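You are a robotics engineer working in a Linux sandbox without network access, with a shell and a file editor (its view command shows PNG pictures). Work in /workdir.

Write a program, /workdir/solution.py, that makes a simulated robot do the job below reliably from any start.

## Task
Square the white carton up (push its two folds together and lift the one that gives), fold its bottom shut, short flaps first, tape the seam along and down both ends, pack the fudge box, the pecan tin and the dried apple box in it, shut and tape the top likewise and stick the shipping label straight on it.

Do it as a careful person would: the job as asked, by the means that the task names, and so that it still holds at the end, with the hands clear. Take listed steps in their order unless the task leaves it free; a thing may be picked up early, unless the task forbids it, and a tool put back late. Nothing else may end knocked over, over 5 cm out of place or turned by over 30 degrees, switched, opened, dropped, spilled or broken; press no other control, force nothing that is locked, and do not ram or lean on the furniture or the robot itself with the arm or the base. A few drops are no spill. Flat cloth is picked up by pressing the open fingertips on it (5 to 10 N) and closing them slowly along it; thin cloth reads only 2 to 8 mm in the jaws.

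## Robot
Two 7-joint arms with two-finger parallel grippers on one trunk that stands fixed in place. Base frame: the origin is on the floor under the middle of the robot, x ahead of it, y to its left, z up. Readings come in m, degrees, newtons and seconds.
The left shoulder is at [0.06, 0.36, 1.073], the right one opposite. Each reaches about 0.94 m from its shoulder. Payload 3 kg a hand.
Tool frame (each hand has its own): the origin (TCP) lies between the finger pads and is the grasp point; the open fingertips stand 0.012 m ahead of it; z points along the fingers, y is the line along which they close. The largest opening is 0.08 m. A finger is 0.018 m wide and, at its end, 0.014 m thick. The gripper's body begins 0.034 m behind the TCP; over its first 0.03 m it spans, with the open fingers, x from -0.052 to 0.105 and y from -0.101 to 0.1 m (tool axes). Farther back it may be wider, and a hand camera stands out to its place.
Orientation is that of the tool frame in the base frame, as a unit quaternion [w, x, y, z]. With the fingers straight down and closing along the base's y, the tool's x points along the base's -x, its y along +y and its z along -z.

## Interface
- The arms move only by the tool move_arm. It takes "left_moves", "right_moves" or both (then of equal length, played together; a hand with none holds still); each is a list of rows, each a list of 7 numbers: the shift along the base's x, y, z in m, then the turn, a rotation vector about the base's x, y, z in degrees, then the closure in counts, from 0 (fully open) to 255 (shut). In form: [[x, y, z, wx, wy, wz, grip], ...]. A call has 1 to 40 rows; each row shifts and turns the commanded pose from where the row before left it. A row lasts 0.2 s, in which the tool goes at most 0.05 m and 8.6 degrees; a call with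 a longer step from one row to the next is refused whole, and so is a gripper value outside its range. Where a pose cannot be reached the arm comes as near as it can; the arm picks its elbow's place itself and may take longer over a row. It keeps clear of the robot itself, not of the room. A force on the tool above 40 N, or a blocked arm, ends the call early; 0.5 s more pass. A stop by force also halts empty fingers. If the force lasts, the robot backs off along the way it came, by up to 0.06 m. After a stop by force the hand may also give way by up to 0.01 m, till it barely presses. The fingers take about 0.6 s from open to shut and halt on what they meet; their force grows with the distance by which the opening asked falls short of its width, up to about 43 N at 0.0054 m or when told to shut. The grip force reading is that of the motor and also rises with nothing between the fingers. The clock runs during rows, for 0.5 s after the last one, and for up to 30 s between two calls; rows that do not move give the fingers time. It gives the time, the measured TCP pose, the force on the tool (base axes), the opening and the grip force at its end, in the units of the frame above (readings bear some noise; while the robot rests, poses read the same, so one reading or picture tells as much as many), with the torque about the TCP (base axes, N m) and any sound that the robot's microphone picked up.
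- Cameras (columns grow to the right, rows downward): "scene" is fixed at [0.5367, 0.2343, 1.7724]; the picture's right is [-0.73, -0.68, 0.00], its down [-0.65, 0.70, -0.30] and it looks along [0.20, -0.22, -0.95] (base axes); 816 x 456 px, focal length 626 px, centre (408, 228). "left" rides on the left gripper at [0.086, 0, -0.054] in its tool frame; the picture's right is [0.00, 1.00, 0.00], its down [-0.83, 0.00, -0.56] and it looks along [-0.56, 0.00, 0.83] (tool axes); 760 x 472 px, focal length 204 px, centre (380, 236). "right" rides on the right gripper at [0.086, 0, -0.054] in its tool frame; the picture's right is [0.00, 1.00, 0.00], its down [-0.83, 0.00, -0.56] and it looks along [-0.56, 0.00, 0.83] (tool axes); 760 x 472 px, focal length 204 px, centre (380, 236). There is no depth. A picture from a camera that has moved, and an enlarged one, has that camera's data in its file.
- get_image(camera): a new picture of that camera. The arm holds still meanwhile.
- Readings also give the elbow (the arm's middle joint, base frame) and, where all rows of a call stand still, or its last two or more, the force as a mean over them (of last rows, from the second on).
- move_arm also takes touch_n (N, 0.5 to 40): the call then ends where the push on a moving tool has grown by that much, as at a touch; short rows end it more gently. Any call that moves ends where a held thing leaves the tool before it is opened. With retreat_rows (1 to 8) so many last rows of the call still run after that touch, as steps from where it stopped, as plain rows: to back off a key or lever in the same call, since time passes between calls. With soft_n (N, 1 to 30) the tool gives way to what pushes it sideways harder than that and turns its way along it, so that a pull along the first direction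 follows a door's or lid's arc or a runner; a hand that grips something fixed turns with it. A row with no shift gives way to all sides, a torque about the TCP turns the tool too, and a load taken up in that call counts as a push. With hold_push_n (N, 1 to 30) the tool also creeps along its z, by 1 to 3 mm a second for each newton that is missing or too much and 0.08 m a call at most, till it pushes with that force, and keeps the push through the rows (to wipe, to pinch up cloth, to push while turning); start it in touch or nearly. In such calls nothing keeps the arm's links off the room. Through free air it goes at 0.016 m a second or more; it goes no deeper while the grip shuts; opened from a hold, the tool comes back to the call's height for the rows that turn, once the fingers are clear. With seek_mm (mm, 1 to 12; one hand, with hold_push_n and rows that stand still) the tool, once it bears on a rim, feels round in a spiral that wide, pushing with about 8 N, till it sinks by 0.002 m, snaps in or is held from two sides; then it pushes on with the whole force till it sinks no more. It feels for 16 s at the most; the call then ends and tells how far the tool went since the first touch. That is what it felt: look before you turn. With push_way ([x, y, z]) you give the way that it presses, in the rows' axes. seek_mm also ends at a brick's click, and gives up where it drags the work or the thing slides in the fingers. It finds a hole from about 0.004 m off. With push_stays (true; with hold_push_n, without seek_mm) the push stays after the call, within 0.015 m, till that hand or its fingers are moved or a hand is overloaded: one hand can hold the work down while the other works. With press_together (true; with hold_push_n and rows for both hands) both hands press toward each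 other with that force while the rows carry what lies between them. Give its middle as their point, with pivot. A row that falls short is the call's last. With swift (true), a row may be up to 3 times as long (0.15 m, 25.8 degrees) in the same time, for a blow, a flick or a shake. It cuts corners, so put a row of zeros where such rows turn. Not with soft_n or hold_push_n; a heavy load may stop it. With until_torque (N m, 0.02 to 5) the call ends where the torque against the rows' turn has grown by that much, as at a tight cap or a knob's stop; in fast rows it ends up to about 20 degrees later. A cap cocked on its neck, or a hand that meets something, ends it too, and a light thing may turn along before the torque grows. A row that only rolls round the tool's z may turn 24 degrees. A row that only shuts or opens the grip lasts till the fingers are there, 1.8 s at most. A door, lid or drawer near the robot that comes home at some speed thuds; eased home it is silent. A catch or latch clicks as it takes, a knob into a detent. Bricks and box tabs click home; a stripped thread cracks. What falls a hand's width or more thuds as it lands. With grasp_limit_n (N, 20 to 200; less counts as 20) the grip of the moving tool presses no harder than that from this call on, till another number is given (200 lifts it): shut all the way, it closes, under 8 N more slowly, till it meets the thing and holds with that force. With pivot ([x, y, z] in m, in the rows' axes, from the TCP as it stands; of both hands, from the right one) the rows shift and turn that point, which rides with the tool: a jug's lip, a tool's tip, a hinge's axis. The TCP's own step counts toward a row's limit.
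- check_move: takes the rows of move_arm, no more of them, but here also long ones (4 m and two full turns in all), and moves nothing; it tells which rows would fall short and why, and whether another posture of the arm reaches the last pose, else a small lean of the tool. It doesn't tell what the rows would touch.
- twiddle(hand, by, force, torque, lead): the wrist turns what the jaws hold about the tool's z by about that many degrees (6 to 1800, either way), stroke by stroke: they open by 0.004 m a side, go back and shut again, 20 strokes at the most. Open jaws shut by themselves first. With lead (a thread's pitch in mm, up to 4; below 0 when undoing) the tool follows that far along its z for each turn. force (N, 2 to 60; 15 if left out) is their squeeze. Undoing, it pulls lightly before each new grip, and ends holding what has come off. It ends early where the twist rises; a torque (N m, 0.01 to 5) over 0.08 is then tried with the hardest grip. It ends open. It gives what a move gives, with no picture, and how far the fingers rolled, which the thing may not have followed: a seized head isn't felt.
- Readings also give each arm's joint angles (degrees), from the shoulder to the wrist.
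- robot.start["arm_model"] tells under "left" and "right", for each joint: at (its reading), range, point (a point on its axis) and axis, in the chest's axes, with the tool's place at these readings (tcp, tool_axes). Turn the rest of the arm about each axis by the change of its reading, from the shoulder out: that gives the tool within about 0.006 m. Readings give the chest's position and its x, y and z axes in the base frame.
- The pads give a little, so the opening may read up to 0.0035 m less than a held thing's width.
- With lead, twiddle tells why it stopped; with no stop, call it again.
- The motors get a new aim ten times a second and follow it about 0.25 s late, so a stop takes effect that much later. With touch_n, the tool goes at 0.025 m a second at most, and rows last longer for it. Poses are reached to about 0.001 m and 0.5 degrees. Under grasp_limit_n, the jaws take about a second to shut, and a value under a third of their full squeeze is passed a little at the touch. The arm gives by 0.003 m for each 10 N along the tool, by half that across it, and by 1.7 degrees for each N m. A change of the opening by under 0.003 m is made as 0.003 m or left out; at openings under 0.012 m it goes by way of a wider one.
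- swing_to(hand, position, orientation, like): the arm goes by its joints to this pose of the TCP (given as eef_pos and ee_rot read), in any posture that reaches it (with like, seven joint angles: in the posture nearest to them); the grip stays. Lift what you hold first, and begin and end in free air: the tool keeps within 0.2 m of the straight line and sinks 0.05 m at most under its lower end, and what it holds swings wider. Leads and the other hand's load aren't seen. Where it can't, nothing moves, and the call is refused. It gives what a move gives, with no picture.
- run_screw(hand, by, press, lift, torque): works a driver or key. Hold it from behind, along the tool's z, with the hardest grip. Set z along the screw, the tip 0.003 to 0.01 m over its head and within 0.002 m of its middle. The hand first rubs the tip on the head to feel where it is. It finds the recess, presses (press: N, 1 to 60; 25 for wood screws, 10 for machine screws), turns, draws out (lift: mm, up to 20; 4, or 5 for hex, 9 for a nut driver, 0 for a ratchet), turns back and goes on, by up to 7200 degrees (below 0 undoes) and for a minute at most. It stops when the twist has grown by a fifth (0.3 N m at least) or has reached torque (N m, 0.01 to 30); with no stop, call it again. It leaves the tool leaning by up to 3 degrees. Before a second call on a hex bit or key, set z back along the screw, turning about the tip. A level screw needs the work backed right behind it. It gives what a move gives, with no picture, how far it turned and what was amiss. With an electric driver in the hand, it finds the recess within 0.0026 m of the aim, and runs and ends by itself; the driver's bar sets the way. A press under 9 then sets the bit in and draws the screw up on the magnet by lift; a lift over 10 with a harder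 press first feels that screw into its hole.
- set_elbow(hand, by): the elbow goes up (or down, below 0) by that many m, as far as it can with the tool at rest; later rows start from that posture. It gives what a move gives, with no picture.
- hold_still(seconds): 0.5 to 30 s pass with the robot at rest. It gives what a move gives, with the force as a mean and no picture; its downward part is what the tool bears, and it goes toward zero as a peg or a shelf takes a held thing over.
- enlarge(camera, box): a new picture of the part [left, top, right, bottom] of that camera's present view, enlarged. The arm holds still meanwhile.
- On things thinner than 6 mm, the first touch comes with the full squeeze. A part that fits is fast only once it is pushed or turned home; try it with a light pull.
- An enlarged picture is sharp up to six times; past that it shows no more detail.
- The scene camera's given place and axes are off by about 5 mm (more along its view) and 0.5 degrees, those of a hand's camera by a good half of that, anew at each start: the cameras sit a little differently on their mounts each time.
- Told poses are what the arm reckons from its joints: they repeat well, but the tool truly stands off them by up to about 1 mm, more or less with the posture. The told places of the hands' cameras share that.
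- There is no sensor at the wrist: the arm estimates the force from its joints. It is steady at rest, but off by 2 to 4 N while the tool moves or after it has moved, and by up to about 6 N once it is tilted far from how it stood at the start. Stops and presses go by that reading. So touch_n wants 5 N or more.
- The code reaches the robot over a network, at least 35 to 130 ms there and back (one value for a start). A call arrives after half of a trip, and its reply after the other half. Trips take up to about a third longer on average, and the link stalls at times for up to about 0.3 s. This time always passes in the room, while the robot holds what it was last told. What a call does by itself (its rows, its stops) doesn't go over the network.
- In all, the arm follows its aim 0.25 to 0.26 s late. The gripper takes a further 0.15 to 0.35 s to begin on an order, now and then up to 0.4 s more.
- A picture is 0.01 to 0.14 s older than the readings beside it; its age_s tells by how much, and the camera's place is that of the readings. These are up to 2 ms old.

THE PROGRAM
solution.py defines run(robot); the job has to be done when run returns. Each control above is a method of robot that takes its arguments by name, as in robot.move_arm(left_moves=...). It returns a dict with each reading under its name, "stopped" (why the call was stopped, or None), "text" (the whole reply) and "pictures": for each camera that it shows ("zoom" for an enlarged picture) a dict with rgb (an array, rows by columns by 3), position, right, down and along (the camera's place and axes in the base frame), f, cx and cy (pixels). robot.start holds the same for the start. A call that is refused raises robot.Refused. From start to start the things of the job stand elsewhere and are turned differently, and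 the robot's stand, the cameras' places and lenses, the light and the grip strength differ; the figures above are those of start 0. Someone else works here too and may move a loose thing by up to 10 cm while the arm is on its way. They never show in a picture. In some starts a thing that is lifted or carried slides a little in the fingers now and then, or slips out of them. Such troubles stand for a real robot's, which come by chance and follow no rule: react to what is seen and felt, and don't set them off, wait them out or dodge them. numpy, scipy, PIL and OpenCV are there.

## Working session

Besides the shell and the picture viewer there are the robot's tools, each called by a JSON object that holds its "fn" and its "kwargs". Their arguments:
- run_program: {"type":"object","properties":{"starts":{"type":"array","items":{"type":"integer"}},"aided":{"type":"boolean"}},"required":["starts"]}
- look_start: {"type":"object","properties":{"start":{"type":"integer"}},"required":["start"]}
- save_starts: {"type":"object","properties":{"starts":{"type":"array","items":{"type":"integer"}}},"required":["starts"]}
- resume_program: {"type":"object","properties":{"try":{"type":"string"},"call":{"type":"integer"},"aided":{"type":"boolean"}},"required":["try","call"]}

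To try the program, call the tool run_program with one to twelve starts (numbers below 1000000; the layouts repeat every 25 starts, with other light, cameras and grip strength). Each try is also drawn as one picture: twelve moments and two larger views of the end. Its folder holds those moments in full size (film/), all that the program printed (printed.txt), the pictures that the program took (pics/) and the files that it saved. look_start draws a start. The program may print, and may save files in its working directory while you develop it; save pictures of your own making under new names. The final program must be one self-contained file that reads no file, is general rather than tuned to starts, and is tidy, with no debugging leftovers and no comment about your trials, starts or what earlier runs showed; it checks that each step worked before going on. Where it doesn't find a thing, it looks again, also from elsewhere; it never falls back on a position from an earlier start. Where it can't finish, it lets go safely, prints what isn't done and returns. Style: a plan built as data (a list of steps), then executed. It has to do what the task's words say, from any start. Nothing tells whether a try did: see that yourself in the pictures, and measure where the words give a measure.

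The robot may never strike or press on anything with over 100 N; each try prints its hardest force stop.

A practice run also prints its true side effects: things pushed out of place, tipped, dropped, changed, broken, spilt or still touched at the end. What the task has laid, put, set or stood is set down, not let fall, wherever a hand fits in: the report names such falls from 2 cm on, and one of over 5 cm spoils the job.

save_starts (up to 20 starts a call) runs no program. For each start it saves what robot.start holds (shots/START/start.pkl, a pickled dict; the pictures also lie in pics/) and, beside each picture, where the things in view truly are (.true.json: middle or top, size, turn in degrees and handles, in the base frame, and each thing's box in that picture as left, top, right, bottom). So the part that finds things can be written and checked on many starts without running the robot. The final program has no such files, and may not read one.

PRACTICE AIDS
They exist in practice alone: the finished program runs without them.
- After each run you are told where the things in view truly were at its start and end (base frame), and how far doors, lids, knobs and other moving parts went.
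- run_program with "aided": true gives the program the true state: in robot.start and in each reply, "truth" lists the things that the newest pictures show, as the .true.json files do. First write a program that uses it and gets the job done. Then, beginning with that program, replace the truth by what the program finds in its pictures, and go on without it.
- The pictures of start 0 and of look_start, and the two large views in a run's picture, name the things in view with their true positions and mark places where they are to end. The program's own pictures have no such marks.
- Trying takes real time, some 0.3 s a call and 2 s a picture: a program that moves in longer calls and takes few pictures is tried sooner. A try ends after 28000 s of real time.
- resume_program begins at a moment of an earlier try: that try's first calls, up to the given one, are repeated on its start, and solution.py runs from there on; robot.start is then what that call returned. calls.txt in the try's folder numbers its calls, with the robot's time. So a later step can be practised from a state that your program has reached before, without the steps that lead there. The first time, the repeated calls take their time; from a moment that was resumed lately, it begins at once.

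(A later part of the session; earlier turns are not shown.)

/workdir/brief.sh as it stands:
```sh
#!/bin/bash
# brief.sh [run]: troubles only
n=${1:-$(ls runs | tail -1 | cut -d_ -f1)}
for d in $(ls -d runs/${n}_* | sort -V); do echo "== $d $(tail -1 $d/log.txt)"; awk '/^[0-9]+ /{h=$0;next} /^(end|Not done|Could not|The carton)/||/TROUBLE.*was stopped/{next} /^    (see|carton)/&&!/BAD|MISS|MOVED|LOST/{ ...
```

{"fn": "run_program", "kwargs": {"starts": [124,128,130,131,132,133,134,136,139,145,146,148], "aided": true}}

```text
start 124: the program ran to its end; ended at 949 s after 500 calls; force stops 0; side effects: none; picture: runs/069_start124/film.png
truly, at the start (base frame, m): fudge box middle [0.66, -0.112, 0.758], turned -179.0 degrees; white carton inside top [0.668, 0.238, 0.818], turned -105.0 degrees; pecan tin middle [0.642, -0.258, 0.771], turned -105.0 degrees; dried apple box middle [0.762, -0.257, 0.76], turned -178.0 degrees; shipping label middle [0.868, -0.126, 0.815], turned -83.0 degrees; white carton front bottom flap middle [0.625, 0.249, 0.742], turned to 0.0 degrees (shut 90.0, open 0.0); white carton left bottom flap middle [0.638, 0.282, 0.748], turned to 0.0 degrees (shut 90.0, open 0.0); white carton back bottom flap middle [0.588, 0.104, 0.751], turned to 0.0 degrees (shut 90.0, open 0.0); white carton right bottom flap middle [0.583, 0.069, 0.744], turned to -0.0 degrees (shut 90.0, open 0.0); white carton left wall middle [0.72, 0.26, 0.748], turned to 2.0 degrees (shut 90.0, open 0.0); white carton back wall middle [0.674, 0.081, 0.751], turned to 178.0 degrees (shut 90.0, open 0.0); white carton right wall middle [0.665, 0.047, 0.744], turned to 2.0 degrees (shut 90.0, open 0.0); white carton left top flap middle [0.802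, 0.239, 0.748], turned to 0.0 degrees (shut 90.0, open 0.0); white carton front top flap middle [0.797, 0.204, 0.742], turned to 0.0 degrees (shut 90.0, open 0.0); white carton back top flap middle [0.76, 0.059, 0.751], turned to 0.0 degrees (shut 90.0, open 0.0); label feeder middle [0.894, -0.123, 0.777], turned -83.0 degrees
truly, at the end (base frame, m): white carton middle [0.742, 0.13, 0.792], turned -91.0 degrees; shipping label middle [0.635, 0.109, 0.845], turned -2.0 degrees; white carton right top flap middle [0.663, 0.054, 0.839], turned to 89.9 degrees (shut 90.0, open 0.0); white carton left top flap middle [0.667, 0.201, 0.839], turned to 89.9 degrees (shut 90.0, open 0.0); white carton right wall middle [0.664, 0.016, 0.792], turned to 87.4 degrees (shut 90.0, open 0.0); white carton left wall middle [0.666, 0.24, 0.792], turned to 87.4 degrees (shut 90.0, open 0.0); white carton back top flap middle [0.626, 0.125, 0.843], turned to 90.2 degrees (shut 90.0, open 0.0); white carton front top flap middle [0.704, 0.131, 0.843], turned to 90.2 degrees (shut 90.0, open 0.0); white carton back wall middle [0.588, 0.125, 0.792], turned to 92.6 degrees (shut 90.0, open 0.0); blue tape gun middle [0.787, 0.576, 0.769], turned 7.0 degrees; white carton back bottom flap middle [0.626, 0.125, 0.742], turned to 90.0 degrees (shut 90.0, open 0.0); white carton front bottom flap middle [0.704, 0.131, 0.742], turned to 90.0 degrees (shut 90.0, open 0.0); label feeder middle [0.894, -0.123, 0.777], turned -83.0 degrees; leaflet middle [1.026, 0.226, 0.873], turned -74.0 degrees
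truly, parts that move: white carton front bottom flap turns from 90 (shut) to 0 (open) degrees: 0 at the start, -3 to 90.3 on the way, 90 at the end; white carton left bottom flap turns from 90 (shut) to 0 (open) degrees: 0 at the start, 0 to 107.2 on the way, 89.7 at the end; white carton back bottom flap turns from 90 (shut) to 0 (open) degrees: 0 at the start, -1.5 to 90.3 on the way, 90 at the end; white carton right bottom flap turns from 90 (shut) to 0 (open) degrees: -0 at the start, -0 to 106.1 on the way, 89.7 at the end; white carton left wall turns from 90 (shut) to 0 (open) degrees: 2 at the start, 2 to 95.1 on the way, 87.4 at the end; white carton back wall turns from 90 (shut) to 0 (open) degrees: 178 at the start, 84.9 to 178 on the way, 92.6 at the end; white carton right wall turns from 90 (shut) to 0 (open) degrees: 2 at the start, 2 to 95.1 on the way, 87.4 at the end; white carton left top flap turns from 90 (shut) to 0 (open) degrees: 0 at the start, -124.9 to 101 on the way, 89.9 at the end

start 128: the program ran to its end; ended at 1010 s after 515 calls; force stops 0; side effects: none; picture: runs/069_start128/film.png
truly, at the start (base frame, m): fudge box middle [0.703, -0.184, 0.758], turned -90.0 degrees; white carton inside top [0.608, 0.314, 0.818], turned -81.0 degrees; pecan tin middle [0.62, -0.035, 0.771], turned -77.0 degrees; dried apple box middle [0.596, -0.154, 0.76], turned 66.0 degrees; shipping label middle [0.79, -0.132, 0.815], turned -90.0 degrees; white carton right bottom flap middle [0.596, 0.125, 0.744], turned to -0.0 degrees (shut 90.0, open 0.0); white carton back bottom flap middle [0.587, 0.159, 0.751], turned to 0.0 degrees (shut 90.0, open 0.0); white carton left bottom flap middle [0.563, 0.342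, 0.748], turned to 0.0 degrees (shut 90.0, open 0.0); white carton left wall middle [0.647, 0.355, 0.748], turned to 2.0 degrees (shut 90.0, open 0.0); white carton front bottom flap middle [0.565, 0.307, 0.742], turned to 0.0 degrees (shut 90.0, open 0.0); label feeder middle [0.816, -0.132, 0.777], turned -90.0 degrees; white carton back wall middle [0.675, 0.172, 0.751], turned to 178.0 degrees (shut 90.0, open 0.0); white carton left top flap middle [0.731, 0.368, 0.748], turned to 0.0 degrees (shut 90.0, open 0.0); white carton front top flap middle [0.74, 0.333, 0.742], turned to 0.0 degrees (shut 90.0, open 0.0); white carton back top flap middle [0.763, 0.185, 0.751], turned to 0.0 degrees (shut 90.0, open 0.0); blue tape gun middle [0.762, 0.655, 0.769], turned -20.0 degrees
truly, at the end (base frame, m): white carton middle [0.724, 0.114, 0.792], turned -93.0 degrees; shipping label middle [0.617, 0.103, 0.845], turned -2.0 degrees; white carton right top flap middle [0.642, 0.041, 0.839], turned to 89.9 degrees (shut 90.0, open 0.0); white carton left top flap middle [0.653, 0.188, 0.839], turned to 89.9 degrees (shut 90.0, open 0.0); white carton right wall middle [0.642, 0.003, 0.792], turned to 87.4 degrees (shut 90.0, open 0.0); white carton left wall middle [0.653, 0.226, 0.792], turned to 87.4 degrees (shut 90.0, open 0.0); white carton back top flap middle [0.609, 0.113, 0.843], turned to 90.2 degrees (shut 90.0, open 0.0); white carton front top flap middle [0.686, 0.116, 0.843], turned to 90.2 degrees (shut 90.0, open 0.0); white carton back wall middle [0.571, 0.115, 0.792], turned to 92.6 degrees (shut 90.0, open 0.0); label feeder middle [0.816, -0.132, 0.777], turned -90.0 degrees; leaflet middle [0.983, 0.249, 0.873], turned -78.0 degrees; blue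 tape gun middle [0.759, 0.652, 0.769], turned -20.0 degrees
truly, parts that move: white carton right bottom flap turns from 90 (shut) to 0 (open) degrees: -0 at the start, -0 to 107.1 on the way, 89.7 at the end; white carton back bottom flap turns from 90 (shut) to 0 (open) degrees: 0 at the start, -1.2 to 90.3 on the way, 90 at the end; white carton left bottom flap turns from 90 (shut) to 0 (open) degrees: 0 at the start, 0 to 109.8 on the way, 89.7 at the end; white carton left wall turns from 90 (shut) to 0 (open) degrees: 2 at the start, 2 to 94.2 on the way, 87.4 at the end; white carton front bottom flap turns from 90 (shut) to 0 (open) degrees: 0 at the start, -2.6 to 90.3 on the way, 90 at the end; white carton back wall turns from 90 (shut) to 0 (open) degrees: 178 at the start, 85.8 to 178 on the way, 92.6 at the end; white carton left top flap turns from 90 (shut) to 0 (open) degrees: 0 at the start, -125.4 to 101.2 on the way, 89.9 at the end; white carton front top flap turns from 90 (shut) to 0 (open) degrees: 0 at the start, -36.1 to 90.3 on the way, 90.2 at the end

start 130: the program ran to its end; ended at 944 s after 503 calls; force stops 0; side effects: none; picture: runs/069_start130/film.png
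truly, at the start (base frame, m): fudge box middle [0.596, -0.203, 0.758], turned 36.0 degrees; white carton inside top [0.717, 0.199, 0.818], turned -96.0 degrees; pecan tin middle [0.799, -0.164, 0.771], turned -176.0 degrees; dried apple box middle [0.595, -0.376, 0.76], turned -44.0 degrees; shipping label middle [0.806, -0.283, 0.815], turned -96.0 degrees; white carton left bottom flap middle [0.68, 0.238, 0.748], turned to 0.0 degrees (shut 90.0, open 0.0); white carton front bottom flap middle [0.673, 0.204, 0.742], turned to 0.0 degrees (shut 90.0, open 0.0); white carton back bottom flap middle [0.657, 0.055, 0.751], turned to 0.0 degrees (shut 90.0, open 0.0); white carton right bottom flap middle [0.658, 0.019, 0.744], turned to -0.0 degrees (shut 90.0, open 0.0); white carton left wall middle [0.765, 0.229, 0.748], turned to 2.0 degrees (shut 90.0, open 0.0); white carton back wall middle [0.746, 0.045, 0.751], turned to 178.0 degrees (shut 90.0, open 0.0); white carton right wall middle [0.742, 0.01, 0.744], turned to 2.0 degrees (shut 90.0, open 0.0); white carton left top flap middle [0.849, 0.22, 0.748], turned to 0.0 degrees (shut 90.0, open 0.0); white carton front top flap middle [0.85, 0.185, 0.742], turned to 0.0 degrees (shut 90.0, open 0.0); label feeder middle [0.832, -0.285, 0.777], turned -96.0 degrees; white carton back top flap middle [0.834, 0.036, 0.751], turned to 0.0 degrees (shut 90.0, open 0.0)
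truly, at the end (base frame, m): white carton middle [0.768, 0.108, 0.792], turned -94.0 degrees; shipping label middle [0.665, 0.099, 0.845], turned -4.0 degrees; white carton right top flap middle [0.685, 0.036, 0.839], turned to 89.9 degrees (shut 90.0, open 0.0); white carton left top flap middle [0.698, 0.183, 0.839], turned to 89.9 degrees (shut 90.0, open 0.0); white carton right wall middle [0.684, -0.002, 0.792], turned to 87.4 degrees (shut 90.0, open 0.0); white carton left wall middle [0.699, 0.221, 0.792], turned to 87.4 degrees (shut 90.0, open 0.0); blue tape gun middle [0.806, 0.412, 0.769], turned -11.0 degrees; white carton back top flap middle [0.653, 0.109, 0.843], turned to 90.2 degrees (shut 90.0, open 0.0); white carton front top flap middle [0.73, 0.11, 0.843], turned to 90.2 degrees (shut 90.0, open 0.0); white carton back wall middle [0.615, 0.112, 0.792], turned to 92.6 degrees (shut 90.0, open 0.0); white carton back bottom flap middle [0.653, 0.109, 0.742], turned to 90.0 degrees (shut 90.0, open 0.0); label feeder middle [0.832, -0.285, 0.777], turned -96.0 degrees; white carton front bottom flap middle [0.73, 0.11, 0.742], turned to 90.0 degrees (shut 90.0, open 0.0)
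truly, parts that move: white carton left bottom flap turns from 90 (shut) to 0 (open) degrees: 0 at the start, 0 to 108.5 on the way, 89.7 at the end; white carton front bottom flap turns from 90 (shut) to 0 (open) degrees: 0 at the start, -3.8 to 90.3 on the way, 90 at the end; white carton back bottom flap turns from 90 (shut) to 0 (open) degrees: 0 at the start, -1.1 to 90.3 on the way, 90 at the end; white carton right bottom flap turns from 90 (shut) to 0 (open) degrees: -0 at the start, -0 to 107.2 on the way, 89.7 at the end; white carton left wall turns from 90 (shut) to 0 (open) degrees: 2 at the start, 2 to 93.8 on the way, 87.4 at the end; white carton back wall turns from 90 (shut) to 0 (open) degrees: 178 at the start, 86.2 to 178 on the way, 92.6 at the end; white carton right wall turns from 90 (shut) to 0 (open) degrees: 2 at the start, 2 to 93.8 on the way, 87.4 at the end; white carton left top flap turns from 90 (shut) to 0 (open) degrees: 0 at the start, -126.7 to 101.1 on the way, 89.9 at the end

start 131: the program ran to its end; ended at 1476 s after 801 calls; force stops 0; side effects: none; picture: runs/069_start131/film.png
truly, at the start (base frame, m): fudge box middle [0.694, -0.095, 0.758], turned -122.0 degrees; white carton inside top [0.597, 0.328, 0.818], turned -61.0 degrees; pecan tin middle [0.701, 0.02, 0.771], turned -169.0 degrees; dried apple box middle [0.828, -0.119, 0.76], turned 141.0 degrees; shipping label middle [0.856, 0.036, 0.815], turned -61.0 degrees; white carton left bottom flap middle [0.545, 0.338, 0.748], turned to 0.0 degrees (shut 90.0, open 0.0); white carton front bottom flap middle [0.559, 0.306, 0.742], turned to 0.0 degrees (shut 90.0, open 0.0); white carton left wall middle [0.619, 0.38, 0.748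], turned to 2.0 degrees (shut 90.0, open 0.0); white carton left top flap middle [0.693, 0.422, 0.748], turned to 0.0 degrees (shut 90.0, open 0.0); white carton front top flap middle [0.713, 0.393, 0.742], turned to 0.0 degrees (shut 90.0, open 0.0); white carton back bottom flap middle [0.632, 0.175, 0.751], turned to 0.0 degrees (shut 90.0, open 0.0); white carton back wall middle [0.71, 0.219, 0.751], turned to 178.0 degrees (shut 90.0, open 0.0)
truly, at the end (base frame, m): white carton middle [0.737, 0.191, 0.792], turned -89.0 degrees; shipping label middle [0.633, 0.172, 0.845], turned 2.0 degrees; white carton left top flap middle [0.661, 0.26, 0.839], turned to 89.9 degrees (shut 90.0, open 0.0); white carton right top flap middle [0.661, 0.112, 0.839], turned to 89.9 degrees (shut 90.0, open 0.0); white carton left wall middle [0.658, 0.298, 0.792], turned to 87.4 degrees (shut 90.0, open 0.0); white carton right wall middle [0.663, 0.074, 0.792], turned to 87.4 degrees (shut 90.0, open 0.0); white carton back top flap middle [0.622, 0.182, 0.843], turned to 90.2 degrees (shut 90.0, open 0.0); white carton front top flap middle [0.699, 0.19, 0.843], turned to 90.2 degrees (shut 90.0, open 0.0); blue tape gun middle [0.71, 0.619, 0.769], turned 9.0 degrees; white carton back wall middle [0.584, 0.181, 0.792], turned to 92.6 degrees (shut 90.0, open 0.0); white carton back bottom flap middle [0.622, 0.182, 0.742], turned to 90.0 degrees (shut 90.0, open 0.0); label feeder middle [0.879, 0.049, 0.777], turned -61.0 degrees; leaflet middle [1.049, 0.373, 0.873], turned -79.0 degrees
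truly, parts that move: white carton left bottom flap turns from 90 (shut) to 0 (open) degrees: 0 at the start, 0 to 108.6 on the way, 89.7 at the end; white carton front bottom flap turns from 90 (shut) to 0 (open) degrees: 0 at the start, -3.1 to 90.3 on the way, 90 at the end; white carton left wall turns from 90 (shut) to 0 (open) degrees: 2 at the start, 2 to 94.6 on the way, 87.4 at the end; white carton left top flap turns from 90 (shut) to 0 (open) degrees: 0 at the start, -125 to 100.9 on the way, 89.9 at the end; white carton front top flap turns from 90 (shut) to 0 (open) degrees: 0 at the start, -43 to 90.3 on the way, 90.2 at the end; white carton back bottom flap turns from 90 (shut) to 0 (open) degrees: 0 at the start, -1.6 to 90.3 on the way, 90 at the end; white carton back wall turns from 90 (shut) to 0 (open) degrees: 178 at the start, 85.4 to 178 on the way, 92.6 at the end; white carton back top flap turns from 90 (shut) to 0 (open) degrees: 0 at the start, -27.2 to 90.3 on the way, 90.2 at the end

start 132: the program ran to its end; ended at 1143 s after 597 calls; force stops 0; side effects: none; picture: runs/069_start132/film.png
truly, at the start (base frame, m): fudge box middle [0.704, -0.075, 0.758], turned -59.0 degrees; white carton inside top [0.648, 0.241, 0.818], turned -85.0 degrees; pecan tin middle [0.902, 0.202, 0.771], turned -104.0 degrees; dried apple box middle [0.696, -0.199, 0.76], turned -162.0 degrees; shipping label middle [0.849, -0.073, 0.815], turned -120.0 degrees; white carton left bottom flap middle [0.605, 0.272, 0.748], turned to 0.0 degrees (shut 90.0, open 0.0); white carton front bottom flap middle [0.604, 0.237, 0.742], turned to 0.0 degrees (shut 90.0, open 0.0); white carton back bottom flap middle [0.618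, 0.087, 0.751], turned to 0.0 degrees (shut 90.0, open 0.0); white carton back wall middle [0.706, 0.096, 0.751], turned to 178.0 degrees (shut 90.0, open 0.0); white carton left wall middle [0.689, 0.28, 0.748], turned to 2.0 degrees (shut 90.0, open 0.0)
truly, at the end (base frame, m): white carton middle [0.726, 0.178, 0.792], turned -87.0 degrees; shipping label middle [0.624, 0.151, 0.845], turned 3.0 degrees; white carton right top flap middle [0.652, 0.096, 0.839], turned to 89.9 degrees (shut 90.0, open 0.0); white carton left top flap middle [0.646, 0.243, 0.839], turned to 89.9 degrees (shut 90.0, open 0.0); white carton right wall middle [0.656, 0.058, 0.792], turned to 87.4 degrees (shut 90.0, open 0.0); white carton left wall middle [0.642, 0.281, 0.792], turned to 87.4 degrees (shut 90.0, open 0.0); white carton back top flap middle [0.611, 0.164, 0.843], turned to 90.2 degrees (shut 90.0, open 0.0); blue tape gun middle [0.738, 0.563, 0.769], turned -25.0 degrees; white carton front top flap middle [0.687, 0.175, 0.843], turned to 90.2 degrees (shut 90.0, open 0.0); white carton back wall middle [0.573, 0.162, 0.792], turned to 92.6 degrees (shut 90.0, open 0.0); white carton back bottom flap middle [0.611, 0.164, 0.742], turned to 90.0 degrees (shut 90.0, open 0.0); label feeder middle [0.872, -0.086, 0.777], turned -120.0 degrees; white carton front bottom flap middle [0.687, 0.175, 0.742], turned to 90.0 degrees (shut 90.0, open 0.0)
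truly, parts that move: white carton left bottom flap turns from 90 (shut) to 0 (open) degrees: 0 at the start, 0 to 107.5 on the way, 89.7 at the end; white carton front bottom flap turns from 90 (shut) to 0 (open) degrees: 0 at the start, -3.6 to 90.3 on the way, 90 at the end; white carton back bottom flap turns from 90 (shut) to 0 (open) degrees: 0 at the start, -1.4 to 90.3 on the way, 90 at the end; white carton back wall turns from 90 (shut) to 0 (open) degrees: 178 at the start, 86.5 to 178 on the way, 92.6 at the end; white carton left wall turns from 90 (shut) to 0 (open) degrees: 2 at the start, 2 to 93.5 on the way, 87.4 at the end; white carton left top flap turns from 90 (shut) to 0 (open) degrees: 0 at the start, -127.8 to 101.4 on the way, 89.9 at the end; white carton front top flap turns from 90 (shut) to 0 (open) degrees: 0 at the start, -36.4 to 90.3 on the way, 90.2 at the end; white carton back top flap turns from 90 (shut) to 0 (open) degrees: 0 at the start, -30.1 to 90.3 on the way, 90.2 at the end

start 133: the program ran to its end; ended at 951 s after 512 calls; force stops 0; side effects: none; picture: runs/069_start133/film.png
truly, at the start (base frame, m): fudge box middle [0.796, -0.383, 0.758], turned -105.0 degrees; white carton inside top [0.64, 0.161, 0.818], turned -84.0 degrees; pecan tin middle [0.655, -0.159, 0.771], turned -134.0 degrees; dried apple box middle [0.663, -0.307, 0.76], turned -121.0 degrees; shipping label middle [0.794, -0.209, 0.815], turned -72.0 degrees; white carton left bottom flap middle [0.596, 0.192, 0.748], turned to 0.0 degrees (shut 90.0, open 0.0); white carton left wall middle [0.681, 0.201, 0.748], turned to 2.0 degrees (shut 90.0, open 0.0); white carton front bottom flap middle [0.596,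 0.156, 0.742], turned to 0.0 degrees (shut 90.0, open 0.0); white carton left top flap middle [0.765, 0.21, 0.748], turned to 0.0 degrees (shut 90.0, open 0.0); white carton front top flap middle [0.773, 0.175, 0.742], turned to 0.0 degrees (shut 90.0, open 0.0); white carton back bottom flap middle [0.612, 0.007, 0.751], turned to 0.0 degrees (shut 90.0, open 0.0); white carton back wall middle [0.7, 0.017, 0.751], turned to 178.0 degrees (shut 90.0, open 0.0); white carton back top flap middle [0.789, 0.026, 0.751], turned to 0.0 degrees (shut 90.0, open 0.0); white carton right bottom flap middle [0.62, -0.027, 0.744], turned to -0.0 degrees (shut 90.0, open 0.0); white carton right wall middle [0.704, -0.018, 0.744], turned to 2.0 degrees (shut 90.0, open 0.0); label feeder middle [0.819, -0.201, 0.777], turned -72.0 degrees
truly, at the end (base frame, m): white carton middle [0.74, 0.126, 0.792], turned -94.0 degrees; shipping label middle [0.634, 0.114, 0.845], turned -4.0 degrees; white carton right top flap middle [0.656, 0.055, 0.839], turned to 89.9 degrees (shut 90.0, open 0.0); white carton left top flap middle [0.67, 0.202, 0.839], turned to 89.9 degrees (shut 90.0, open 0.0); white carton right wall middle [0.655, 0.017, 0.792], turned to 87.4 degrees (shut 90.0, open 0.0); white carton left wall middle [0.671, 0.24, 0.792], turned to 87.4 degrees (shut 90.0, open 0.0); white carton back top flap middle [0.624, 0.128, 0.843], turned to 90.2 degrees (shut 90.0, open 0.0); white carton front top flap middle [0.702, 0.129, 0.843], turned to 90.2 degrees (shut 90.0, open 0.0); blue tape gun middle [0.84, 0.501, 0.769], turned -2.0 degrees; white carton back wall middle [0.586, 0.131, 0.792], turned to 92.6 degrees (shut 90.0, open 0.0); label feeder middle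 [0.819, -0.201, 0.777], turned -72.0 degrees; white carton back bottom flap middle [0.624, 0.128, 0.742], turned to 90.0 degrees (shut 90.0, open 0.0); white carton front bottom flap middle [0.702, 0.129, 0.742], turned to 90.0 degrees (shut 90.0, open 0.0); leaflet middle [0.988, 0.175, 0.873], turned -93.0 degrees
truly, parts that move: white carton left bottom flap turns from 90 (shut) to 0 (open) degrees: 0 at the start, 0 to 109.4 on the way, 89.7 at the end; white carton left wall turns from 90 (shut) to 0 (open) degrees: 2 at the start, 2 to 93.7 on the way, 87.4 at the end; white carton front bottom flap turns from 90 (shut) to 0 (open) degrees: 0 at the start, -3.9 to 90.3 on the way, 90 at the end; white carton left top flap turns from 90 (shut) to 0 (open) degrees: 0 at the start, -126.2 to 100.3 on the way, 89.9 at the end; white carton front top flap turns from 90 (shut) to 0 (open) degrees: 0 at the start, -36.4 to 90.3 on the way, 90.2 at the end; white carton back bottom flap turns from 90 (shut) to 0 (open) degrees: 0 at the start, -1.4 to 90.3 on the way, 90 at the end; white carton back wall turns from 90 (shut) to 0 (open) degrees: 178 at the start, 86.3 to 178 on the way, 92.6 at the end; white carton back top flap turns from 90 (shut) to 0 (open) degrees: 0 at the start, -17.6 to 90.3 on the way, 90.2 at the end

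start 134: the program ran to its end; ended at 951 s after 506 calls; force stops 0; side effects: none; picture: runs/069_start134/film.png
truly, at the start (base frame, m): fudge box middle [0.588, -0.221, 0.758], turned -84.0 degrees; white carton inside top [0.715, 0.224, 0.818], turned -105.0 degrees; pecan tin middle [0.805, -0.27, 0.771], turned 52.0 degrees; dried apple box middle [0.698, -0.265, 0.76], turned -170.0 degrees; shipping label middle [0.834, -0.15, 0.815], turned -89.0 degrees; label feeder middle [0.86, -0.15, 0.777], turned -89.0 degrees; white carton back bottom flap middle [0.634, 0.09, 0.751], turned to 0.0 degrees (shut 90.0, open 0.0); white carton right wall middle [0.711, 0.033, 0.744], turned to 2.0 degrees (shut 90.0, open 0.0); white carton right bottom flap middle [0.629, 0.055, 0.744], turned to -0.0 degrees (shut 90.0, open 0.0); white carton front bottom flap middle [0.672, 0.235, 0.742], turned to 0.0 degrees (shut 90.0, open 0.0); white carton right top flap middle [0.794, 0.012, 0.744], turned to -0.0 degrees (shut 90.0, open 0.0); white carton left bottom flap middle [0.685, 0.268, 0.748], turned to 0.0 degrees (shut 90.0, open 0.0); white carton back wall middle [0.72, 0.067, 0.751], turned to 178.0 degrees (shut 90.0, open 0.0); white carton back top flap middle [0.806, 0.045, 0.751], turned to 0.0 degrees (shut 90.0, open 0.0); white carton left wall middle [0.767, 0.246, 0.748], turned to 2.0 degrees (shut 90.0, open 0.0)
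truly, at the end (base frame, m): white carton middle [0.741, 0.118, 0.792], turned -93.0 degrees; shipping label middle [0.631, 0.099, 0.845], turned -3.0 degrees; white carton right top flap middle [0.659, 0.045, 0.839], turned to 89.9 degrees (shut 90.0, open 0.0); white carton left top flap middle [0.669, 0.192, 0.839], turned to 89.9 degrees (shut 90.0, open 0.0); white carton right wall middle [0.658, 0.006, 0.792], turned to 87.4 degrees (shut 90.0, open 0.0); white carton left wall middle [0.669, 0.23, 0.792], turned to 87.4 degrees (shut 90.0, open 0.0); white carton back top flap middle [0.625, 0.117, 0.843], turned to 90.2 degrees (shut 90.0, open 0.0); blue tape gun middle [0.75, 0.539, 0.769], turned -3.0 degrees; white carton front top flap middle [0.703, 0.119, 0.843], turned to 90.2 degrees (shut 90.0, open 0.0); white carton back wall middle [0.587, 0.119, 0.792], turned to 92.6 degrees (shut 90.0, open 0.0); white carton left bottom flap middle [0.669, 0.192, 0.745], turned to 89.7 degrees (shut 90.0, open 0.0); label feeder middle [0.86, -0.15, 0.777], turned -89.0 degrees; white carton back bottom flap middle [0.625, 0.117, 0.742], turned to 90.0 degrees (shut 90.0, open 0.0); white carton front bottom flap middle [0.703, 0.119, 0.742], turned to 90.0 degrees (shut 90.0, open 0.0)
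truly, parts that move: white carton back bottom flap turns from 90 (shut) to 0 (open) degrees: 0 at the start, -1.2 to 90.3 on the way, 90 at the end; white carton right wall turns from 90 (shut) to 0 (open) degrees: 2 at the start, 2 to 95.6 on the way, 87.4 at the end; white carton right bottom flap turns from 90 (shut) to 0 (open) degrees: -0 at the start, -0 to 105.9 on the way, 89.7 at the end; white carton front bottom flap turns from 90 (shut) to 0 (open) degrees: 0 at the start, -2.8 to 90.3 on the way, 90 at the end; white carton right top flap turns from 90 (shut) to 0 (open) degrees: -0 at the start, -127.7 to 104 on the way, 89.9 at the end; white carton left bottom flap turns from 90 (shut) to 0 (open) degrees: 0 at the start, 0 to 109.2 on the way, 89.7 at the end; white carton back wall turns from 90 (shut) to 0 (open) degrees: 178 at the start, 84.4 to 178 on the way, 92.6 at the end; white carton back top flap turns from 90 (shut) to 0 (open) degrees: 0 at the start, -17.3 to 90.3 on the way, 90.2 at the end

start 136: the program ran to its end; ended at 1104 s after 564 calls; force stops 0; side effects: none; picture: runs/069_start136/film.png
truly, at the start (base frame, m): fudge box middle [0.7, -0.147, 0.758], turned -40.0 degrees; white carton inside top [0.729, 0.366, 0.818], turned -104.0 degrees; pecan tin middle [0.871, 0.015, 0.771], turned -132.0 degrees; dried apple box middle [0.774, -0.267, 0.76], turned -175.0 degrees; shipping label middle [0.924, -0.132, 0.815], turned -98.0 degrees; white carton back bottom flap middle [0.65, 0.231, 0.751], turned to 0.0 degrees (shut 90.0, open 0.0); white carton front bottom flap middle [0.686, 0.376, 0.742], turned to 0.0 degrees (shut 90.0, open 0.0); white carton right bottom flap middle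 [0.646, 0.196, 0.744], turned to -0.0 degrees (shut 90.0, open 0.0); white carton left bottom flap middle [0.698, 0.41, 0.748], turned to 0.0 degrees (shut 90.0, open 0.0); white carton back wall middle [0.736, 0.21, 0.751], turned to 178.0 degrees (shut 90.0, open 0.0); white carton right wall middle [0.728, 0.175, 0.744], turned to 2.0 degrees (shut 90.0, open 0.0); white carton left wall middle [0.781, 0.389, 0.748], turned to 2.0 degrees (shut 90.0, open 0.0); label feeder middle [0.95, -0.136, 0.777], turned -98.0 degrees
truly, at the end (base frame, m): white carton middle [0.784, 0.071, 0.792], turned -93.0 degrees; shipping label middle [0.68, 0.052, 0.845], turned -2.0 degrees; white carton left top flap middle [0.712, 0.145, 0.839], turned to 89.9 degrees (shut 90.0, open 0.0); white carton right top flap middle [0.702, -0.002, 0.839], turned to 89.9 degrees (shut 90.0, open 0.0); white carton left wall middle [0.712, 0.183, 0.792], turned to 87.4 degrees (shut 90.0, open 0.0); white carton right wall middle [0.702, -0.04, 0.792], turned to 87.4 degrees (shut 90.0, open 0.0); white carton back top flap middle [0.668, 0.07, 0.843], turned to 90.2 degrees (shut 90.0, open 0.0); white carton front top flap middle [0.746, 0.073, 0.843], turned to 90.2 degrees (shut 90.0, open 0.0); white carton back wall middle [0.63, 0.072, 0.792], turned to 92.6 degrees (shut 90.0, open 0.0); white carton back bottom flap middle [0.668, 0.07, 0.742], turned to 90.0 degrees (shut 90.0, open 0.0); blue tape gun middle [0.871, 0.559, 0.769], turned 0.0 degrees; white carton front bottom flap middle [0.746, 0.073, 0.742], turned to 90.0 degrees (shut 90.0, open 0.0); label feeder middle [0.95, -0.136, 0.777], turned -98.0 degrees; leaflet middle [1.099, 0.171, 0.873], turned -96.0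 degrees
truly, parts that move: white carton back bottom flap turns from 90 (shut) to 0 (open) degrees: 0 at the start, -1 to 90.3 on the way, 90 at the end; white carton front bottom flap turns from 90 (shut) to 0 (open) degrees: 0 at the start, -2.7 to 90.3 on the way, 90 at the end; white carton right bottom flap turns from 90 (shut) to 0 (open) degrees: -0 at the start, -0 to 106.9 on the way, 89.7 at the end; white carton left bottom flap turns from 90 (shut) to 0 (open) degrees: 0 at the start, 0 to 109.9 on the way, 89.7 at the end; white carton back wall turns from 90 (shut) to 0 (open) degrees: 178 at the start, 87.7 to 178 on the way, 92.6 at the end; white carton right wall turns from 90 (shut) to 0 (open) degrees: 2 at the start, 2 to 92.3 on the way, 87.4 at the end; white carton left wall turns from 90 (shut) to 0 (open) degrees: 2 at the start, 2 to 92.3 on the way, 87.4 at the end; white carton left top flap turns from 90 (shut) to 0 (open) degrees: 0 at the start, -126.3 to 101 on the way, 89.9 at the end

start 139: the program ran to its end; ended at 1040 s after 575 calls; force stops 0; side effects: none; picture: runs/069_start139/film.png
truly, at the start (base frame, m): fudge box middle [0.709, -0.354, 0.758], turned 6.0 degrees; white carton inside top [0.696, 0.142, 0.818], turned -90.0 degrees; pecan tin middle [0.604, -0.224, 0.771], turned 53.0 degrees; dried apple box middle [0.556, -0.345, 0.76], turned 163.0 degrees; shipping label middle [0.769, -0.222, 0.815], turned -77.0 degrees; white carton left bottom flap middle [0.655, 0.177, 0.748], turned to 0.0 degrees (shut 90.0, open 0.0); white carton front bottom flap middle [0.652, 0.142, 0.742], turned to 0.0 degrees (shut 90.0, open 0.0); white carton back bottom flap middle [0.653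, -0.008, 0.751], turned to 0.0 degrees (shut 90.0, open 0.0); white carton left wall middle [0.74, 0.178, 0.748], turned to 2.0 degrees (shut 90.0, open 0.0); white carton right bottom flap middle [0.657, -0.043, 0.744], turned to -0.0 degrees (shut 90.0, open 0.0); white carton back wall middle [0.742, -0.007, 0.751], turned to 178.0 degrees (shut 90.0, open 0.0); white carton left top flap middle [0.825, 0.178, 0.748], turned to 0.0 degrees (shut 90.0, open 0.0); white carton front top flap middle [0.829, 0.143, 0.742], turned to 0.0 degrees (shut 90.0, open 0.0); blue tape gun middle [0.739, 0.376, 0.769], turned 3.0 degrees; label feeder middle [0.794, -0.217, 0.777], turned -77.0 degrees; white carton back top flap middle [0.83, -0.007, 0.751], turned to 0.0 degrees (shut 90.0, open 0.0)
truly, at the end (base frame, m): white carton middle [0.726, 0.064, 0.792], turned -97.0 degrees; shipping label middle [0.769, -0.222, 0.815], turned -77.0 degrees; white carton right top flap middle [0.638, -0.003, 0.839], turned to 89.9 degrees (shut 90.0, open 0.0); blue tape gun middle [0.739, 0.206, 0.827], turned 176.0 degrees; white carton right wall middle [0.635, -0.041, 0.792], turned to 87.4 degrees (shut 90.0, open 0.0); white carton left top flap middle [0.659, 0.143, 0.839], turned to 89.9 degrees (shut 90.0, open 0.0); white carton left wall middle [0.662, 0.181, 0.792], turned to 87.4 degrees (shut 90.0, open 0.0); white carton back top flap middle [0.61, 0.071, 0.843], turned to 90.2 degrees (shut 90.0, open 0.0); white carton front top flap middle [0.688, 0.069, 0.843], turned to 90.2 degrees (shut 90.0, open 0.0); white carton back wall middle [0.572, 0.076, 0.792], turned to 92.6 degrees (shut 90.0, open 0.0); label feeder middle [0.794, -0.217, 0.777], turned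 -77.0 degrees
truly, parts that move: white carton left bottom flap turns from 90 (shut) to 0 (open) degrees: 0 at the start, 0 to 109.4 on the way, 89.7 at the end; white carton front bottom flap turns from 90 (shut) to 0 (open) degrees: 0 at the start, -2.5 to 90.3 on the way, 90 at the end; white carton back bottom flap turns from 90 (shut) to 0 (open) degrees: 0 at the start, -1.8 to 90.3 on the way, 90 at the end; white carton left wall turns from 90 (shut) to 0 (open) degrees: 2 at the start, 2 to 91.3 on the way, 87.4 at the end; white carton right bottom flap turns from 90 (shut) to 0 (open) degrees: -0 at the start, -0 to 109.7 on the way, 89.7 at the end; white carton back wall turns from 90 (shut) to 0 (open) degrees: 178 at the start, 88.7 to 178 on the way, 92.6 at the end; white carton left top flap turns from 90 (shut) to 0 (open) degrees: 0 at the start, -125.4 to 101.3 on the way, 89.9 at the end; white carton front top flap turns from 90 (shut) to 0 (open) degrees: 0 at the start, -36.3 to 90.3 on the way, 90.2 at the end

start 145: the program ran to its end; ended at 1061 s after 510 calls; force stops 0; side effects: none; picture: runs/069_start145/film.png
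truly, at the start (base frame, m): white carton middle [0.659, 0.304, 0.742], turned 111.0 degrees; fudge box middle [0.625, 0.081, 0.758], turned 106.0 degrees; white carton inside top [0.701, 0.32, 0.818], turned 111.0 degrees; pecan tin middle [0.804, -0.048, 0.771], turned 113.0 degrees; dried apple box middle [0.689, -0.113, 0.76], turned 78.0 degrees; shipping label middle [0.749, 0.098, 0.815], turned -101.0 degrees; white carton back top flap middle [0.522, 0.411, 0.751], turned to 0.0 degrees (shut 90.0, open 0.0); white carton back wall middle [0.605, 0.444, 0.751], turned to 178.0 degrees (shut 90.0, open 0.0); white carton front top flap middle [0.577, 0.272, 0.742], turned to 0.0 degrees (shut 90.0, open 0.0); white carton back bottom flap middle [0.688, 0.476, 0.751], turned to 0.0 degrees (shut 90.0, open 0.0); white carton left top flap middle [0.593, 0.24, 0.748], turned to 0.0 degrees (shut 90.0, open 0.0); white carton left wall middle [0.672, 0.271, 0.748], turned to 2.0 degrees (shut 90.0, open 0.0); label feeder middle [0.774, 0.093, 0.777], turned -101.0 degrees; white carton front bottom flap middle [0.742, 0.336, 0.742], turned to 0.0 degrees (shut 90.0, open 0.0); white carton left bottom flap middle [0.751, 0.302, 0.748], turned to 0.0 degrees (shut 90.0, open 0.0)
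truly, at the end (base frame, m): white carton middle [0.666, 0.361, 0.792], turned -93.0 degrees; shipping label middle [0.556, 0.345, 0.845], turned -2.0 degrees; white carton left top flap middle [0.593, 0.434, 0.839], turned to 89.9 degrees (shut 90.0, open 0.0); white carton right top flap middle [0.584, 0.287, 0.839], turned to 89.9 degrees (shut 90.0, open 0.0); white carton left wall middle [0.593, 0.472, 0.792], turned to 87.4 degrees (shut 90.0, open 0.0); white carton right wall middle [0.584, 0.249, 0.792], turned to 87.4 degrees (shut 90.0, open 0.0); white carton front top flap middle [0.627, 0.362, 0.843], turned to 90.2 degrees (shut 90.0, open 0.0); blue tape gun middle [0.751, 0.704, 0.769], turned -19.0 degrees; white carton back top flap middle [0.55, 0.359, 0.843], turned to 90.2 degrees (shut 90.0, open 0.0); white carton back wall middle [0.512, 0.361, 0.792], turned to 92.6 degrees (shut 90.0, open 0.0); label feeder middle [0.774, 0.093, 0.777], turned -101.0 degrees; white carton front bottom flap middle [0.627, 0.362, 0.742], turned to 90.0 degrees (shut 90.0, open 0.0)
truly, parts that move: white carton back top flap turns from 90 (shut) to 0 (open) degrees: 0 at the start, -22.5 to 90.3 on the way, 90.2 at the end; white carton back wall turns from 90 (shut) to 0 (open) degrees: 178 at the start, 85.6 to 178 on the way, 92.6 at the end; white carton front top flap turns from 90 (shut) to 0 (open) degrees: 0 at the start, -36.1 to 90.3 on the way, 90.2 at the end; white carton back bottom flap turns from 90 (shut) to 0 (open) degrees: 0 at the start, -1.1 to 90.3 on the way, 90 at the end; white carton left top flap turns from 90 (shut) to 0 (open) degrees: 0 at the start, -126.2 to 101 on the way, 89.9 at the end; white carton left wall turns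 from 90 (shut) to 0 (open) degrees: 2 at the start, 2 to 94.4 on the way, 87.4 at the end; white carton front bottom flap turns from 90 (shut) to 0 (open) degrees: 0 at the start, -3 to 90.3 on the way, 90 at the end; white carton left bottom flap turns from 90 (shut) to 0 (open) degrees: 0 at the start, 0 to 109.1 on the way, 89.7 at the end

start 146: the program ran to its end; ended at 918 s after 488 calls; force stops 0; side effects: none; picture: runs/069_start146/film.png
truly, at the start (base frame, m): fudge box middle [0.665, -0.154, 0.758], turned -131.0 degrees; white carton inside top [0.655, 0.284, 0.818], turned -88.0 degrees; pecan tin middle [0.559, -0.082, 0.771], turned 67.0 degrees; dried apple box middle [0.768, -0.215, 0.76], turned -170.0 degrees; shipping label middle [0.815, -0.086, 0.815], turned -88.0 degrees; white carton left bottom flap middle [0.613, 0.318, 0.748], turned to 0.0 degrees (shut 90.0, open 0.0); white carton front bottom flap middle [0.61, 0.283, 0.742], turned to 0.0 degrees (shut 90.0, open 0.0); white carton left wall middle [0.698, 0.32, 0.748], turned to 2.0 degrees (shut 90.0, open 0.0); label feeder middle [0.841, -0.086, 0.777], turned -88.0 degrees; white carton left top flap middle [0.783, 0.323, 0.748], turned to 0.0 degrees (shut 90.0, open 0.0); blue tape gun middle [0.719, 0.6, 0.769], turned -3.0 degrees; white carton front top flap middle [0.788, 0.288, 0.742], turned to 0.0 degrees (shut 90.0, open 0.0); white carton back bottom flap middle [0.615, 0.133, 0.751], turned to 0.0 degrees (shut 90.0, open 0.0); white carton back wall middle [0.704, 0.136, 0.751], turned to 178.0 degrees (shut 90.0, open 0.0); white carton right bottom flap middle [0.62, 0.098, 0.744], turned to -0.0 degrees (shut 90.0, open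 0.0)
truly, at the end (base frame, m): white carton middle [0.583, 0.126, 0.792], turned 84.0 degrees; fudge box middle [0.649, 0.074, 0.765], turned 176.0 degrees; pecan tin middle [0.654, 0.163, 0.778], turned 76.0 degrees; dried apple box middle [0.646, 0.073, 0.803], turned 84.0 degrees; shipping label middle [0.815, -0.086, 0.815], turned -88.0 degrees; white carton left top flap middle [0.651, 0.049, 0.84], turned to 88.8 degrees (shut 90.0, open 0.0); white carton right top flap middle [0.669, 0.195, 0.84], turned to 88.8 degrees (shut 90.0, open 0.0); white carton left wall middle [0.648, 0.01, 0.792], turned to 87.4 degrees (shut 90.0, open 0.0); white carton right wall middle [0.671, 0.233, 0.792], turned to 87.4 degrees (shut 90.0, open 0.0); white carton front top flap middle [0.613, 0.123, 0.866], turned to 52.9 degrees (shut 90.0, open 0.0); white carton back top flap middle [0.706, 0.12, 0.866], turned to 52.8 degrees (shut 90.0, open 0.0); blue tape gun middle [0.932, 0.325, 0.767], turned -101.0 degrees; white carton left bottom flap middle [0.651, 0.049, 0.745], turned to 89.7 degrees (shut 90.0, open 0.0); white carton right bottom flap middle [0.669, 0.195, 0.745], turned to 89.7 degrees (shut 90.0, open 0.0); white carton back wall middle [0.736, 0.117, 0.792], turned to 92.6 degrees (shut 90.0, open 0.0); label feeder middle [0.841, -0.086, 0.777], turned -88.0 degrees
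truly, parts that move: white carton left bottom flap turns from 90 (shut) to 0 (open) degrees: 0 at the start, 0 to 108.3 on the way, 89.7 at the end; white carton front bottom flap turns from 90 (shut) to 0 (open) degrees: 0 at the start, -4.4 to 90.3 on the way, 90 at the end; white carton left wall turns from 90 (shut) to 0 (open) degrees: 2 at the start, 2 to 93.4 on the way, 87.4 at the end; white carton left top flap turns from 90 (shut) to 0 (open) degrees: 0 at the start, -126.9 to 101.3 on the way, 88.8 at the end; white carton front top flap turns from 90 (shut) to 0 (open) degrees: 0 at the start, -40.4 to 90.3 on the way, 52.9 at the end; white carton back bottom flap turns from 90 (shut) to 0 (open) degrees: 0 at the start, -1.3 to 90.3 on the way, 90 at the end; white carton back wall turns from 90 (shut) to 0 (open) degrees: 178 at the start, 86.6 to 178 on the way, 92.6 at the end; white carton right bottom flap turns from 90 (shut) to 0 (open) degrees: -0 at the start, -0 to 106.6 on the way, 89.7 at the end

start 148: the program ran to its end; ended at 1017 s after 536 calls; force stops 1, the hardest at 77 N; side effects: none; picture: runs/069_start148/film.png
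truly, at the start (base frame, m): fudge box middle [0.533, -0.323, 0.758], turned -120.0 degrees; white carton inside top [0.664, 0.105, 0.818], turned -106.0 degrees; pecan tin middle [0.549, -0.19, 0.771], turned 29.0 degrees; dried apple box middle [0.662, -0.412, 0.76], turned 108.0 degrees; shipping label middle [0.694, -0.249, 0.815], turned -103.0 degrees; white carton left bottom flap middle [0.635, 0.15, 0.748], turned to 0.0 degrees (shut 90.0, open 0.0); white carton front bottom flap middle [0.622, 0.117, 0.742], turned to 0.0 degrees (shut 90.0, open 0.0); white carton left wall middle [0.717, 0.127, 0.748], turned to 2.0 degrees (shut 90.0, open 0.0); label feeder middle [0.72, -0.255, 0.777], turned -103.0 degrees; white carton left top flap middle [0.798, 0.103, 0.748], turned to 0.0 degrees (shut 90.0, open 0.0); white carton back bottom flap middle [0.581, -0.027, 0.751], turned to 0.0 degrees (shut 90.0, open 0.0); white carton front top flap middle [0.793, 0.069, 0.742], turned to 0.0 degrees (shut 90.0, open 0.0); white carton right bottom flap middle [0.575, -0.062, 0.744], turned to -0.0 degrees (shut 90.0, open 0.0); white carton back wall middle [0.666, -0.051, 0.751], turned to 178.0 degrees (shut 90.0, open 0.0); white carton right wall middle [0.656, -0.085, 0.744], turned to 2.0 degrees (shut 90.0, open 0.0); blue tape gun middle [0.823, 0.323, 0.769], turned -18.0 degrees
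truly, at the end (base frame, m): white carton middle [0.759, 0.081, 0.792], turned -87.0 degrees; shipping label middle [0.656, 0.054, 0.845], turned 3.0 degrees; white carton right top flap middle [0.684, 0.001, 0.839], turned to 89.9 degrees (shut 90.0, open 0.0); white carton right wall middle [0.687, -0.037, 0.792], turned to 87.4 degrees (shut 90.0, open 0.0); white carton left top flap middle [0.681, 0.148, 0.839], turned to 89.9 degrees (shut 90.0, open 0.0); label feeder middle [0.719, -0.255, 0.777], turned -103.0 degrees; white carton left wall middle [0.677, 0.186, 0.792], turned to 87.4 degrees (shut 90.0, open 0.0); blue tape gun middle [0.823, 0.323, 0.769], turned -18.0 degrees; white carton back top flap middle [0.644, 0.07, 0.843], turned to 90.2 degrees (shut 90.0, open 0.0); white carton front top flap middle [0.721, 0.08, 0.843], turned to 90.2 degrees (shut 90.0, open 0.0); white carton back wall middle [0.606, 0.068, 0.792], turned to 92.6 degrees (shut 90.0, open 0.0); white carton front bottom flap middle [0.721, 0.08, 0.742], turned to 90.0 degrees (shut 90.0, open 0.0); leaflet middle [1.043, -0.164, 0.873], turned -117.0 degrees
truly, parts that move: white carton left bottom flap turns from 90 (shut) to 0 (open) degrees: 0 at the start, 0 to 107.2 on the way, 89.7 at the end; white carton front bottom flap turns from 90 (shut) to 0 (open) degrees: 0 at the start, -3 to 90.3 on the way, 90 at the end; white carton left wall turns from 90 (shut) to 0 (open) degrees: 2 at the start, 2 to 94.5 on the way, 87.4 at the end; white carton left top flap turns from 90 (shut) to 0 (open) degrees: 0 at the start, -126.9 to 100.9 on the way, 89.9 at the end; white carton back bottom flap turns from 90 (shut) to 0 (open) degrees: 0 at the start, -1.8 to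 90.3 on the way, 90 at the end; white carton front top flap turns from 90 (shut) to 0 (open) degrees: 0 at the start, -36.2 to 90.3 on the way, 90.2 at the end; white carton right bottom flap turns from 90 (shut) to 0 (open) degrees: -0 at the start, -0 to 105.1 on the way, 89.7 at the end; white carton back wall turns from 90 (shut) to 0 (open) degrees: 178 at the start, 85.5 to 178 on the way, 92.6 at the end
```

```bash
cd /workdir && W=190 ./brief.sh 069
```

```text
== runs/069_start124 end @500 949s
== runs/069_start128 end @515 1009s
7 turn the carton round @176 346s
    carton 186 [ 0.636  0.127 90.256] [87 90 90 90 90]  err [-1 1 -0 0 -14 -0 0 -99] [0.69 0.02 0.07] BAD
== runs/069_start130 end @503 944s
1 make room @5 3s
   ! 29 61s mo set_down:1412<transfer:1422 |l p[741 531 54] w21.8 F[-8 -2 31] q[-44 53 33 93 -32 38 -29] 
15 pack the dried apple box @285 535s
    see 291 dried apple box [-1 0 -0]   MOVED [-35 80] -4
== runs/069_start131 end @801 1476s
1 make room @5 4s
    see 13 pecan tin [3 -1 0]   MOVED [-71 -3] 0
   TROUBLE 100 Trouble('the carton does not slide to where there is room')
1 make room @107 214s
   TROUBLE 143 Trouble('the carton does not slide to where there is room')
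8 tape the other half of the bottom @285 553s
   ! 299 576s mo travel:1197<carry:1405 |l p[686 632 209] w0.0 F[2 0 -0] q[-16 26 -14 109 74 42 22] stopped in row 9 (left hand): the held thing left the tool; the commanded pose is now the 
    see 317 tape gun [2 0 -0]  [ 0.007  7.875 -2.625  0.   ] MOVED [3 -140] -73 LOST? c[0.77  0.621 0.769] size[0.307 0.125 0.058]
13 pack the fudge box @408 761s
   ! 415 776s mo take:1392<pack:1947 |l p[522 669 55] w17.0 F[0 2 -1] q[-32 28 -3 131 -19 10 -138] stopped in row 2 (left hand): the held thing left the tool; the commanded pose is now the m
    see 432 fudge box [-1 1 1]  [0. 0. 0. 0.] LOST? c[0.521 0.67  0.758] size[0.1   0.052 0.036]
20 tape the other half of the top @593 1112s
   ! 626 1160s mo travel:1197<carry:1405 |l p[743 647 137] w0.0 F[0 -0 0] q[-47 57 26 66 12 69 50] stopped in row 4 (left hand): the held thing left the tool; the commanded pose is now the m
    see 643 tape gun [3 -3 -2]  [ 0.008  7.875 -3.5    0.   ] MOVED [-25 19] 18 LOST? c[0.737 0.632 0.769] size[0.307 0.125 0.058]
20 tape the other half of the top @646 1184s
   ! 680 1242s mo travel:1197<carry:1405 |l p[707 576 227] w0.0 F[0 1 0] q[-73 41 54 105 27 41 5] stopped in row 10 (left hand): the held thing left the tool; the commanded pose is now the m
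    carton 691 [0.659 0.19  1.79 ] [93 90 90 90 90]  err [3 1 0 -0 -1 -0 -66 0] [0.74 0.03 0.01] BAD
    see 697 tape gun [-1 1 -0]  [0. 0. 0. 0.] MOVED [-34 -120] -59 LOST? c[0.733 0.52  0.769] size[0.307 0.125 0.058]
== runs/069_start132 end @597 1143s
8 tape the other half of the bottom @195 388s
   ! 209 410s mo travel:1197<carry:1405 |l p[776 551 179] w0.0 F[2 2 3] q[14 44 -40 95 83 50 50] stopped in row 7 (left hand): the held thing left the tool; the commanded pose is now the mea
    see 227 tape gun [0 -4 -2]  [0. 0. 0. 0.] MOVED [-55 -63] -24 LOST? c[0.824 0.524 0.769] size[0.307 0.125 0.058]
20 tape the other half of the top @485 931s
   ! 522 1000s mo travel:1197<carry:1405 |l p[708 518 208] w0.0 F[3 2 0] q[2 22 -17 116 98 27 -15] stopped in row 8 (left hand): the held thing left the tool; the commanded pose is now the m
    see 540 tape gun [2 -0 -1]  [0. 0. 0. 0.] MOVED [-118 -130] -62 LOST? c[0.775 0.467 0.769] size[0.307 0.125 0.058]
== runs/069_start133 end @512 951s
== runs/069_start134 end @506 950s
== runs/069_start136 end @564 1104s
1 make room @5 3s
    see 29 fudge box [-1 0 0]   MOVED [82 -8] 2
20 tape the other half of the top @439 862s
   ! 453 887s mo travel:1197<carry:1405 |l p[786 553 146] w0.0 F[-0 -1 -3] q[9 48 -36 91 85 51 41] stopped in row 7 (left hand): the held thing left the tool; the commanded pose is now the m
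== runs/069_start139 end @575 1040s
6 tape one half of the bottom @115 229s
   ! 131 257s sw travel:1197<carry:1405 |l p[662 407 359] w0.0 F[-4 -2 -2] q[-58 -2 46 129 92 44 -62] |r p[650 6 196] w30.5 F[-4 -1 6] q[-8 38 35 102 51 45 64] stopped (left hand): the held 
    see 147 tape gun [-2 -1 -0]  [0. 0. 0. 0.] MOVED [-105 -54] -131 LOST? c[0.76  0.432 0.769] size[0.307 0.125 0.058]
13 pack the fudge box @315 583s
    see 321 fudge box [-1 -1 -1]   MOVED [-81 -53] 1
20 tape the other half of the top @474 884s
   ! 507 935s mo travel:1197<carry:1405 |l p[715 448 225] w0.0 F[0 -2 -1] q[-68 39 58 113 36 34 -7] stopped in row 10 (left hand): the held thing left the tool; the commanded pose is now the
    see 524 tape gun [-59 -26 -0] BAD [0. 0. 0. 4.] MOVED [-74 -218] -100 LOST? c[0.734 0.286 0.827] size[0.307 0.125 0.058]
20 tape the other half of the top @527 979s
   TROUBLE 542 Trouble("the tape gun can't be tipped over")
20 tape the other half of the top @549 1022s
   TROUBLE 549 Trouble("the tape gun can't be tipped over")
20 tape the other half of the top @556 1026s
   TROUBLE 556 Trouble("the tape gun can't be tipped over")
20 tape the other half of the top @563 1031s
   TROUBLE 563 Trouble("the tape gun can't be tipped over")
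20 tape the other half of the top @570 1035s
   TROUBLE 570 Trouble("the tape gun can't be tipped over")
== runs/069_start145 end @510 1061s
== runs/069_start146 end @488 918s
18 tape one half of the top @361 707s
   ! 377 734s mo travel:1197<carry:1405 |l p[790 645 113] w0.0 F[-0 0 0] q[-9 53 -22 78 63 46 82] |r p[652 35 122] w29.6 F[0 2 9] q[-3 46 37 102 66 26 56] stopped in row 4 (left hand): the h
18 tape one half of the top @398 763s
   ! 441 870s mo travel:1197<carry:1405 |l p[763 489 253] w0.0 F[-1 -0 2] q[-11 28 -10 100 77 56 -24] |r p[653 37 122] w30.0 F[1 3 7] q[2 44 31 102 71 29 54] stopped in row 15 (left hand): t
18 tape one half of the top @462 900s
   TROUBLE 462 Trouble("the tape gun can't be reached")
18 tape one half of the top @469 906s
   TROUBLE 469 Trouble("the tape gun can't be reached")
18 tape one half of the top @476 910s
   TROUBLE 476 Trouble("the tape gun can't be reached")
18 tape one half of the top @483 914s
   TROUBLE 483 Trouble("the tape gun can't be reached")
== runs/069_start148 end @536 1017s
9 lay the carton on its side @223 428s
   ! 224 433s mo lay_down:1706 |l p[624 207 161] w19.6 F[0 1 1] q[-59 54 60 125 75 45 -51] |r p[672 -74 161] w19.9 F[-3 -1 -0] q[-25 53 41 102 71 61 -37] stopped in row 12 (right hand): the 
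10 stand it on its bottom @243 459s
   TROUBLE 247 Trouble('the left hand fell short of its aim')
09:14:40
```

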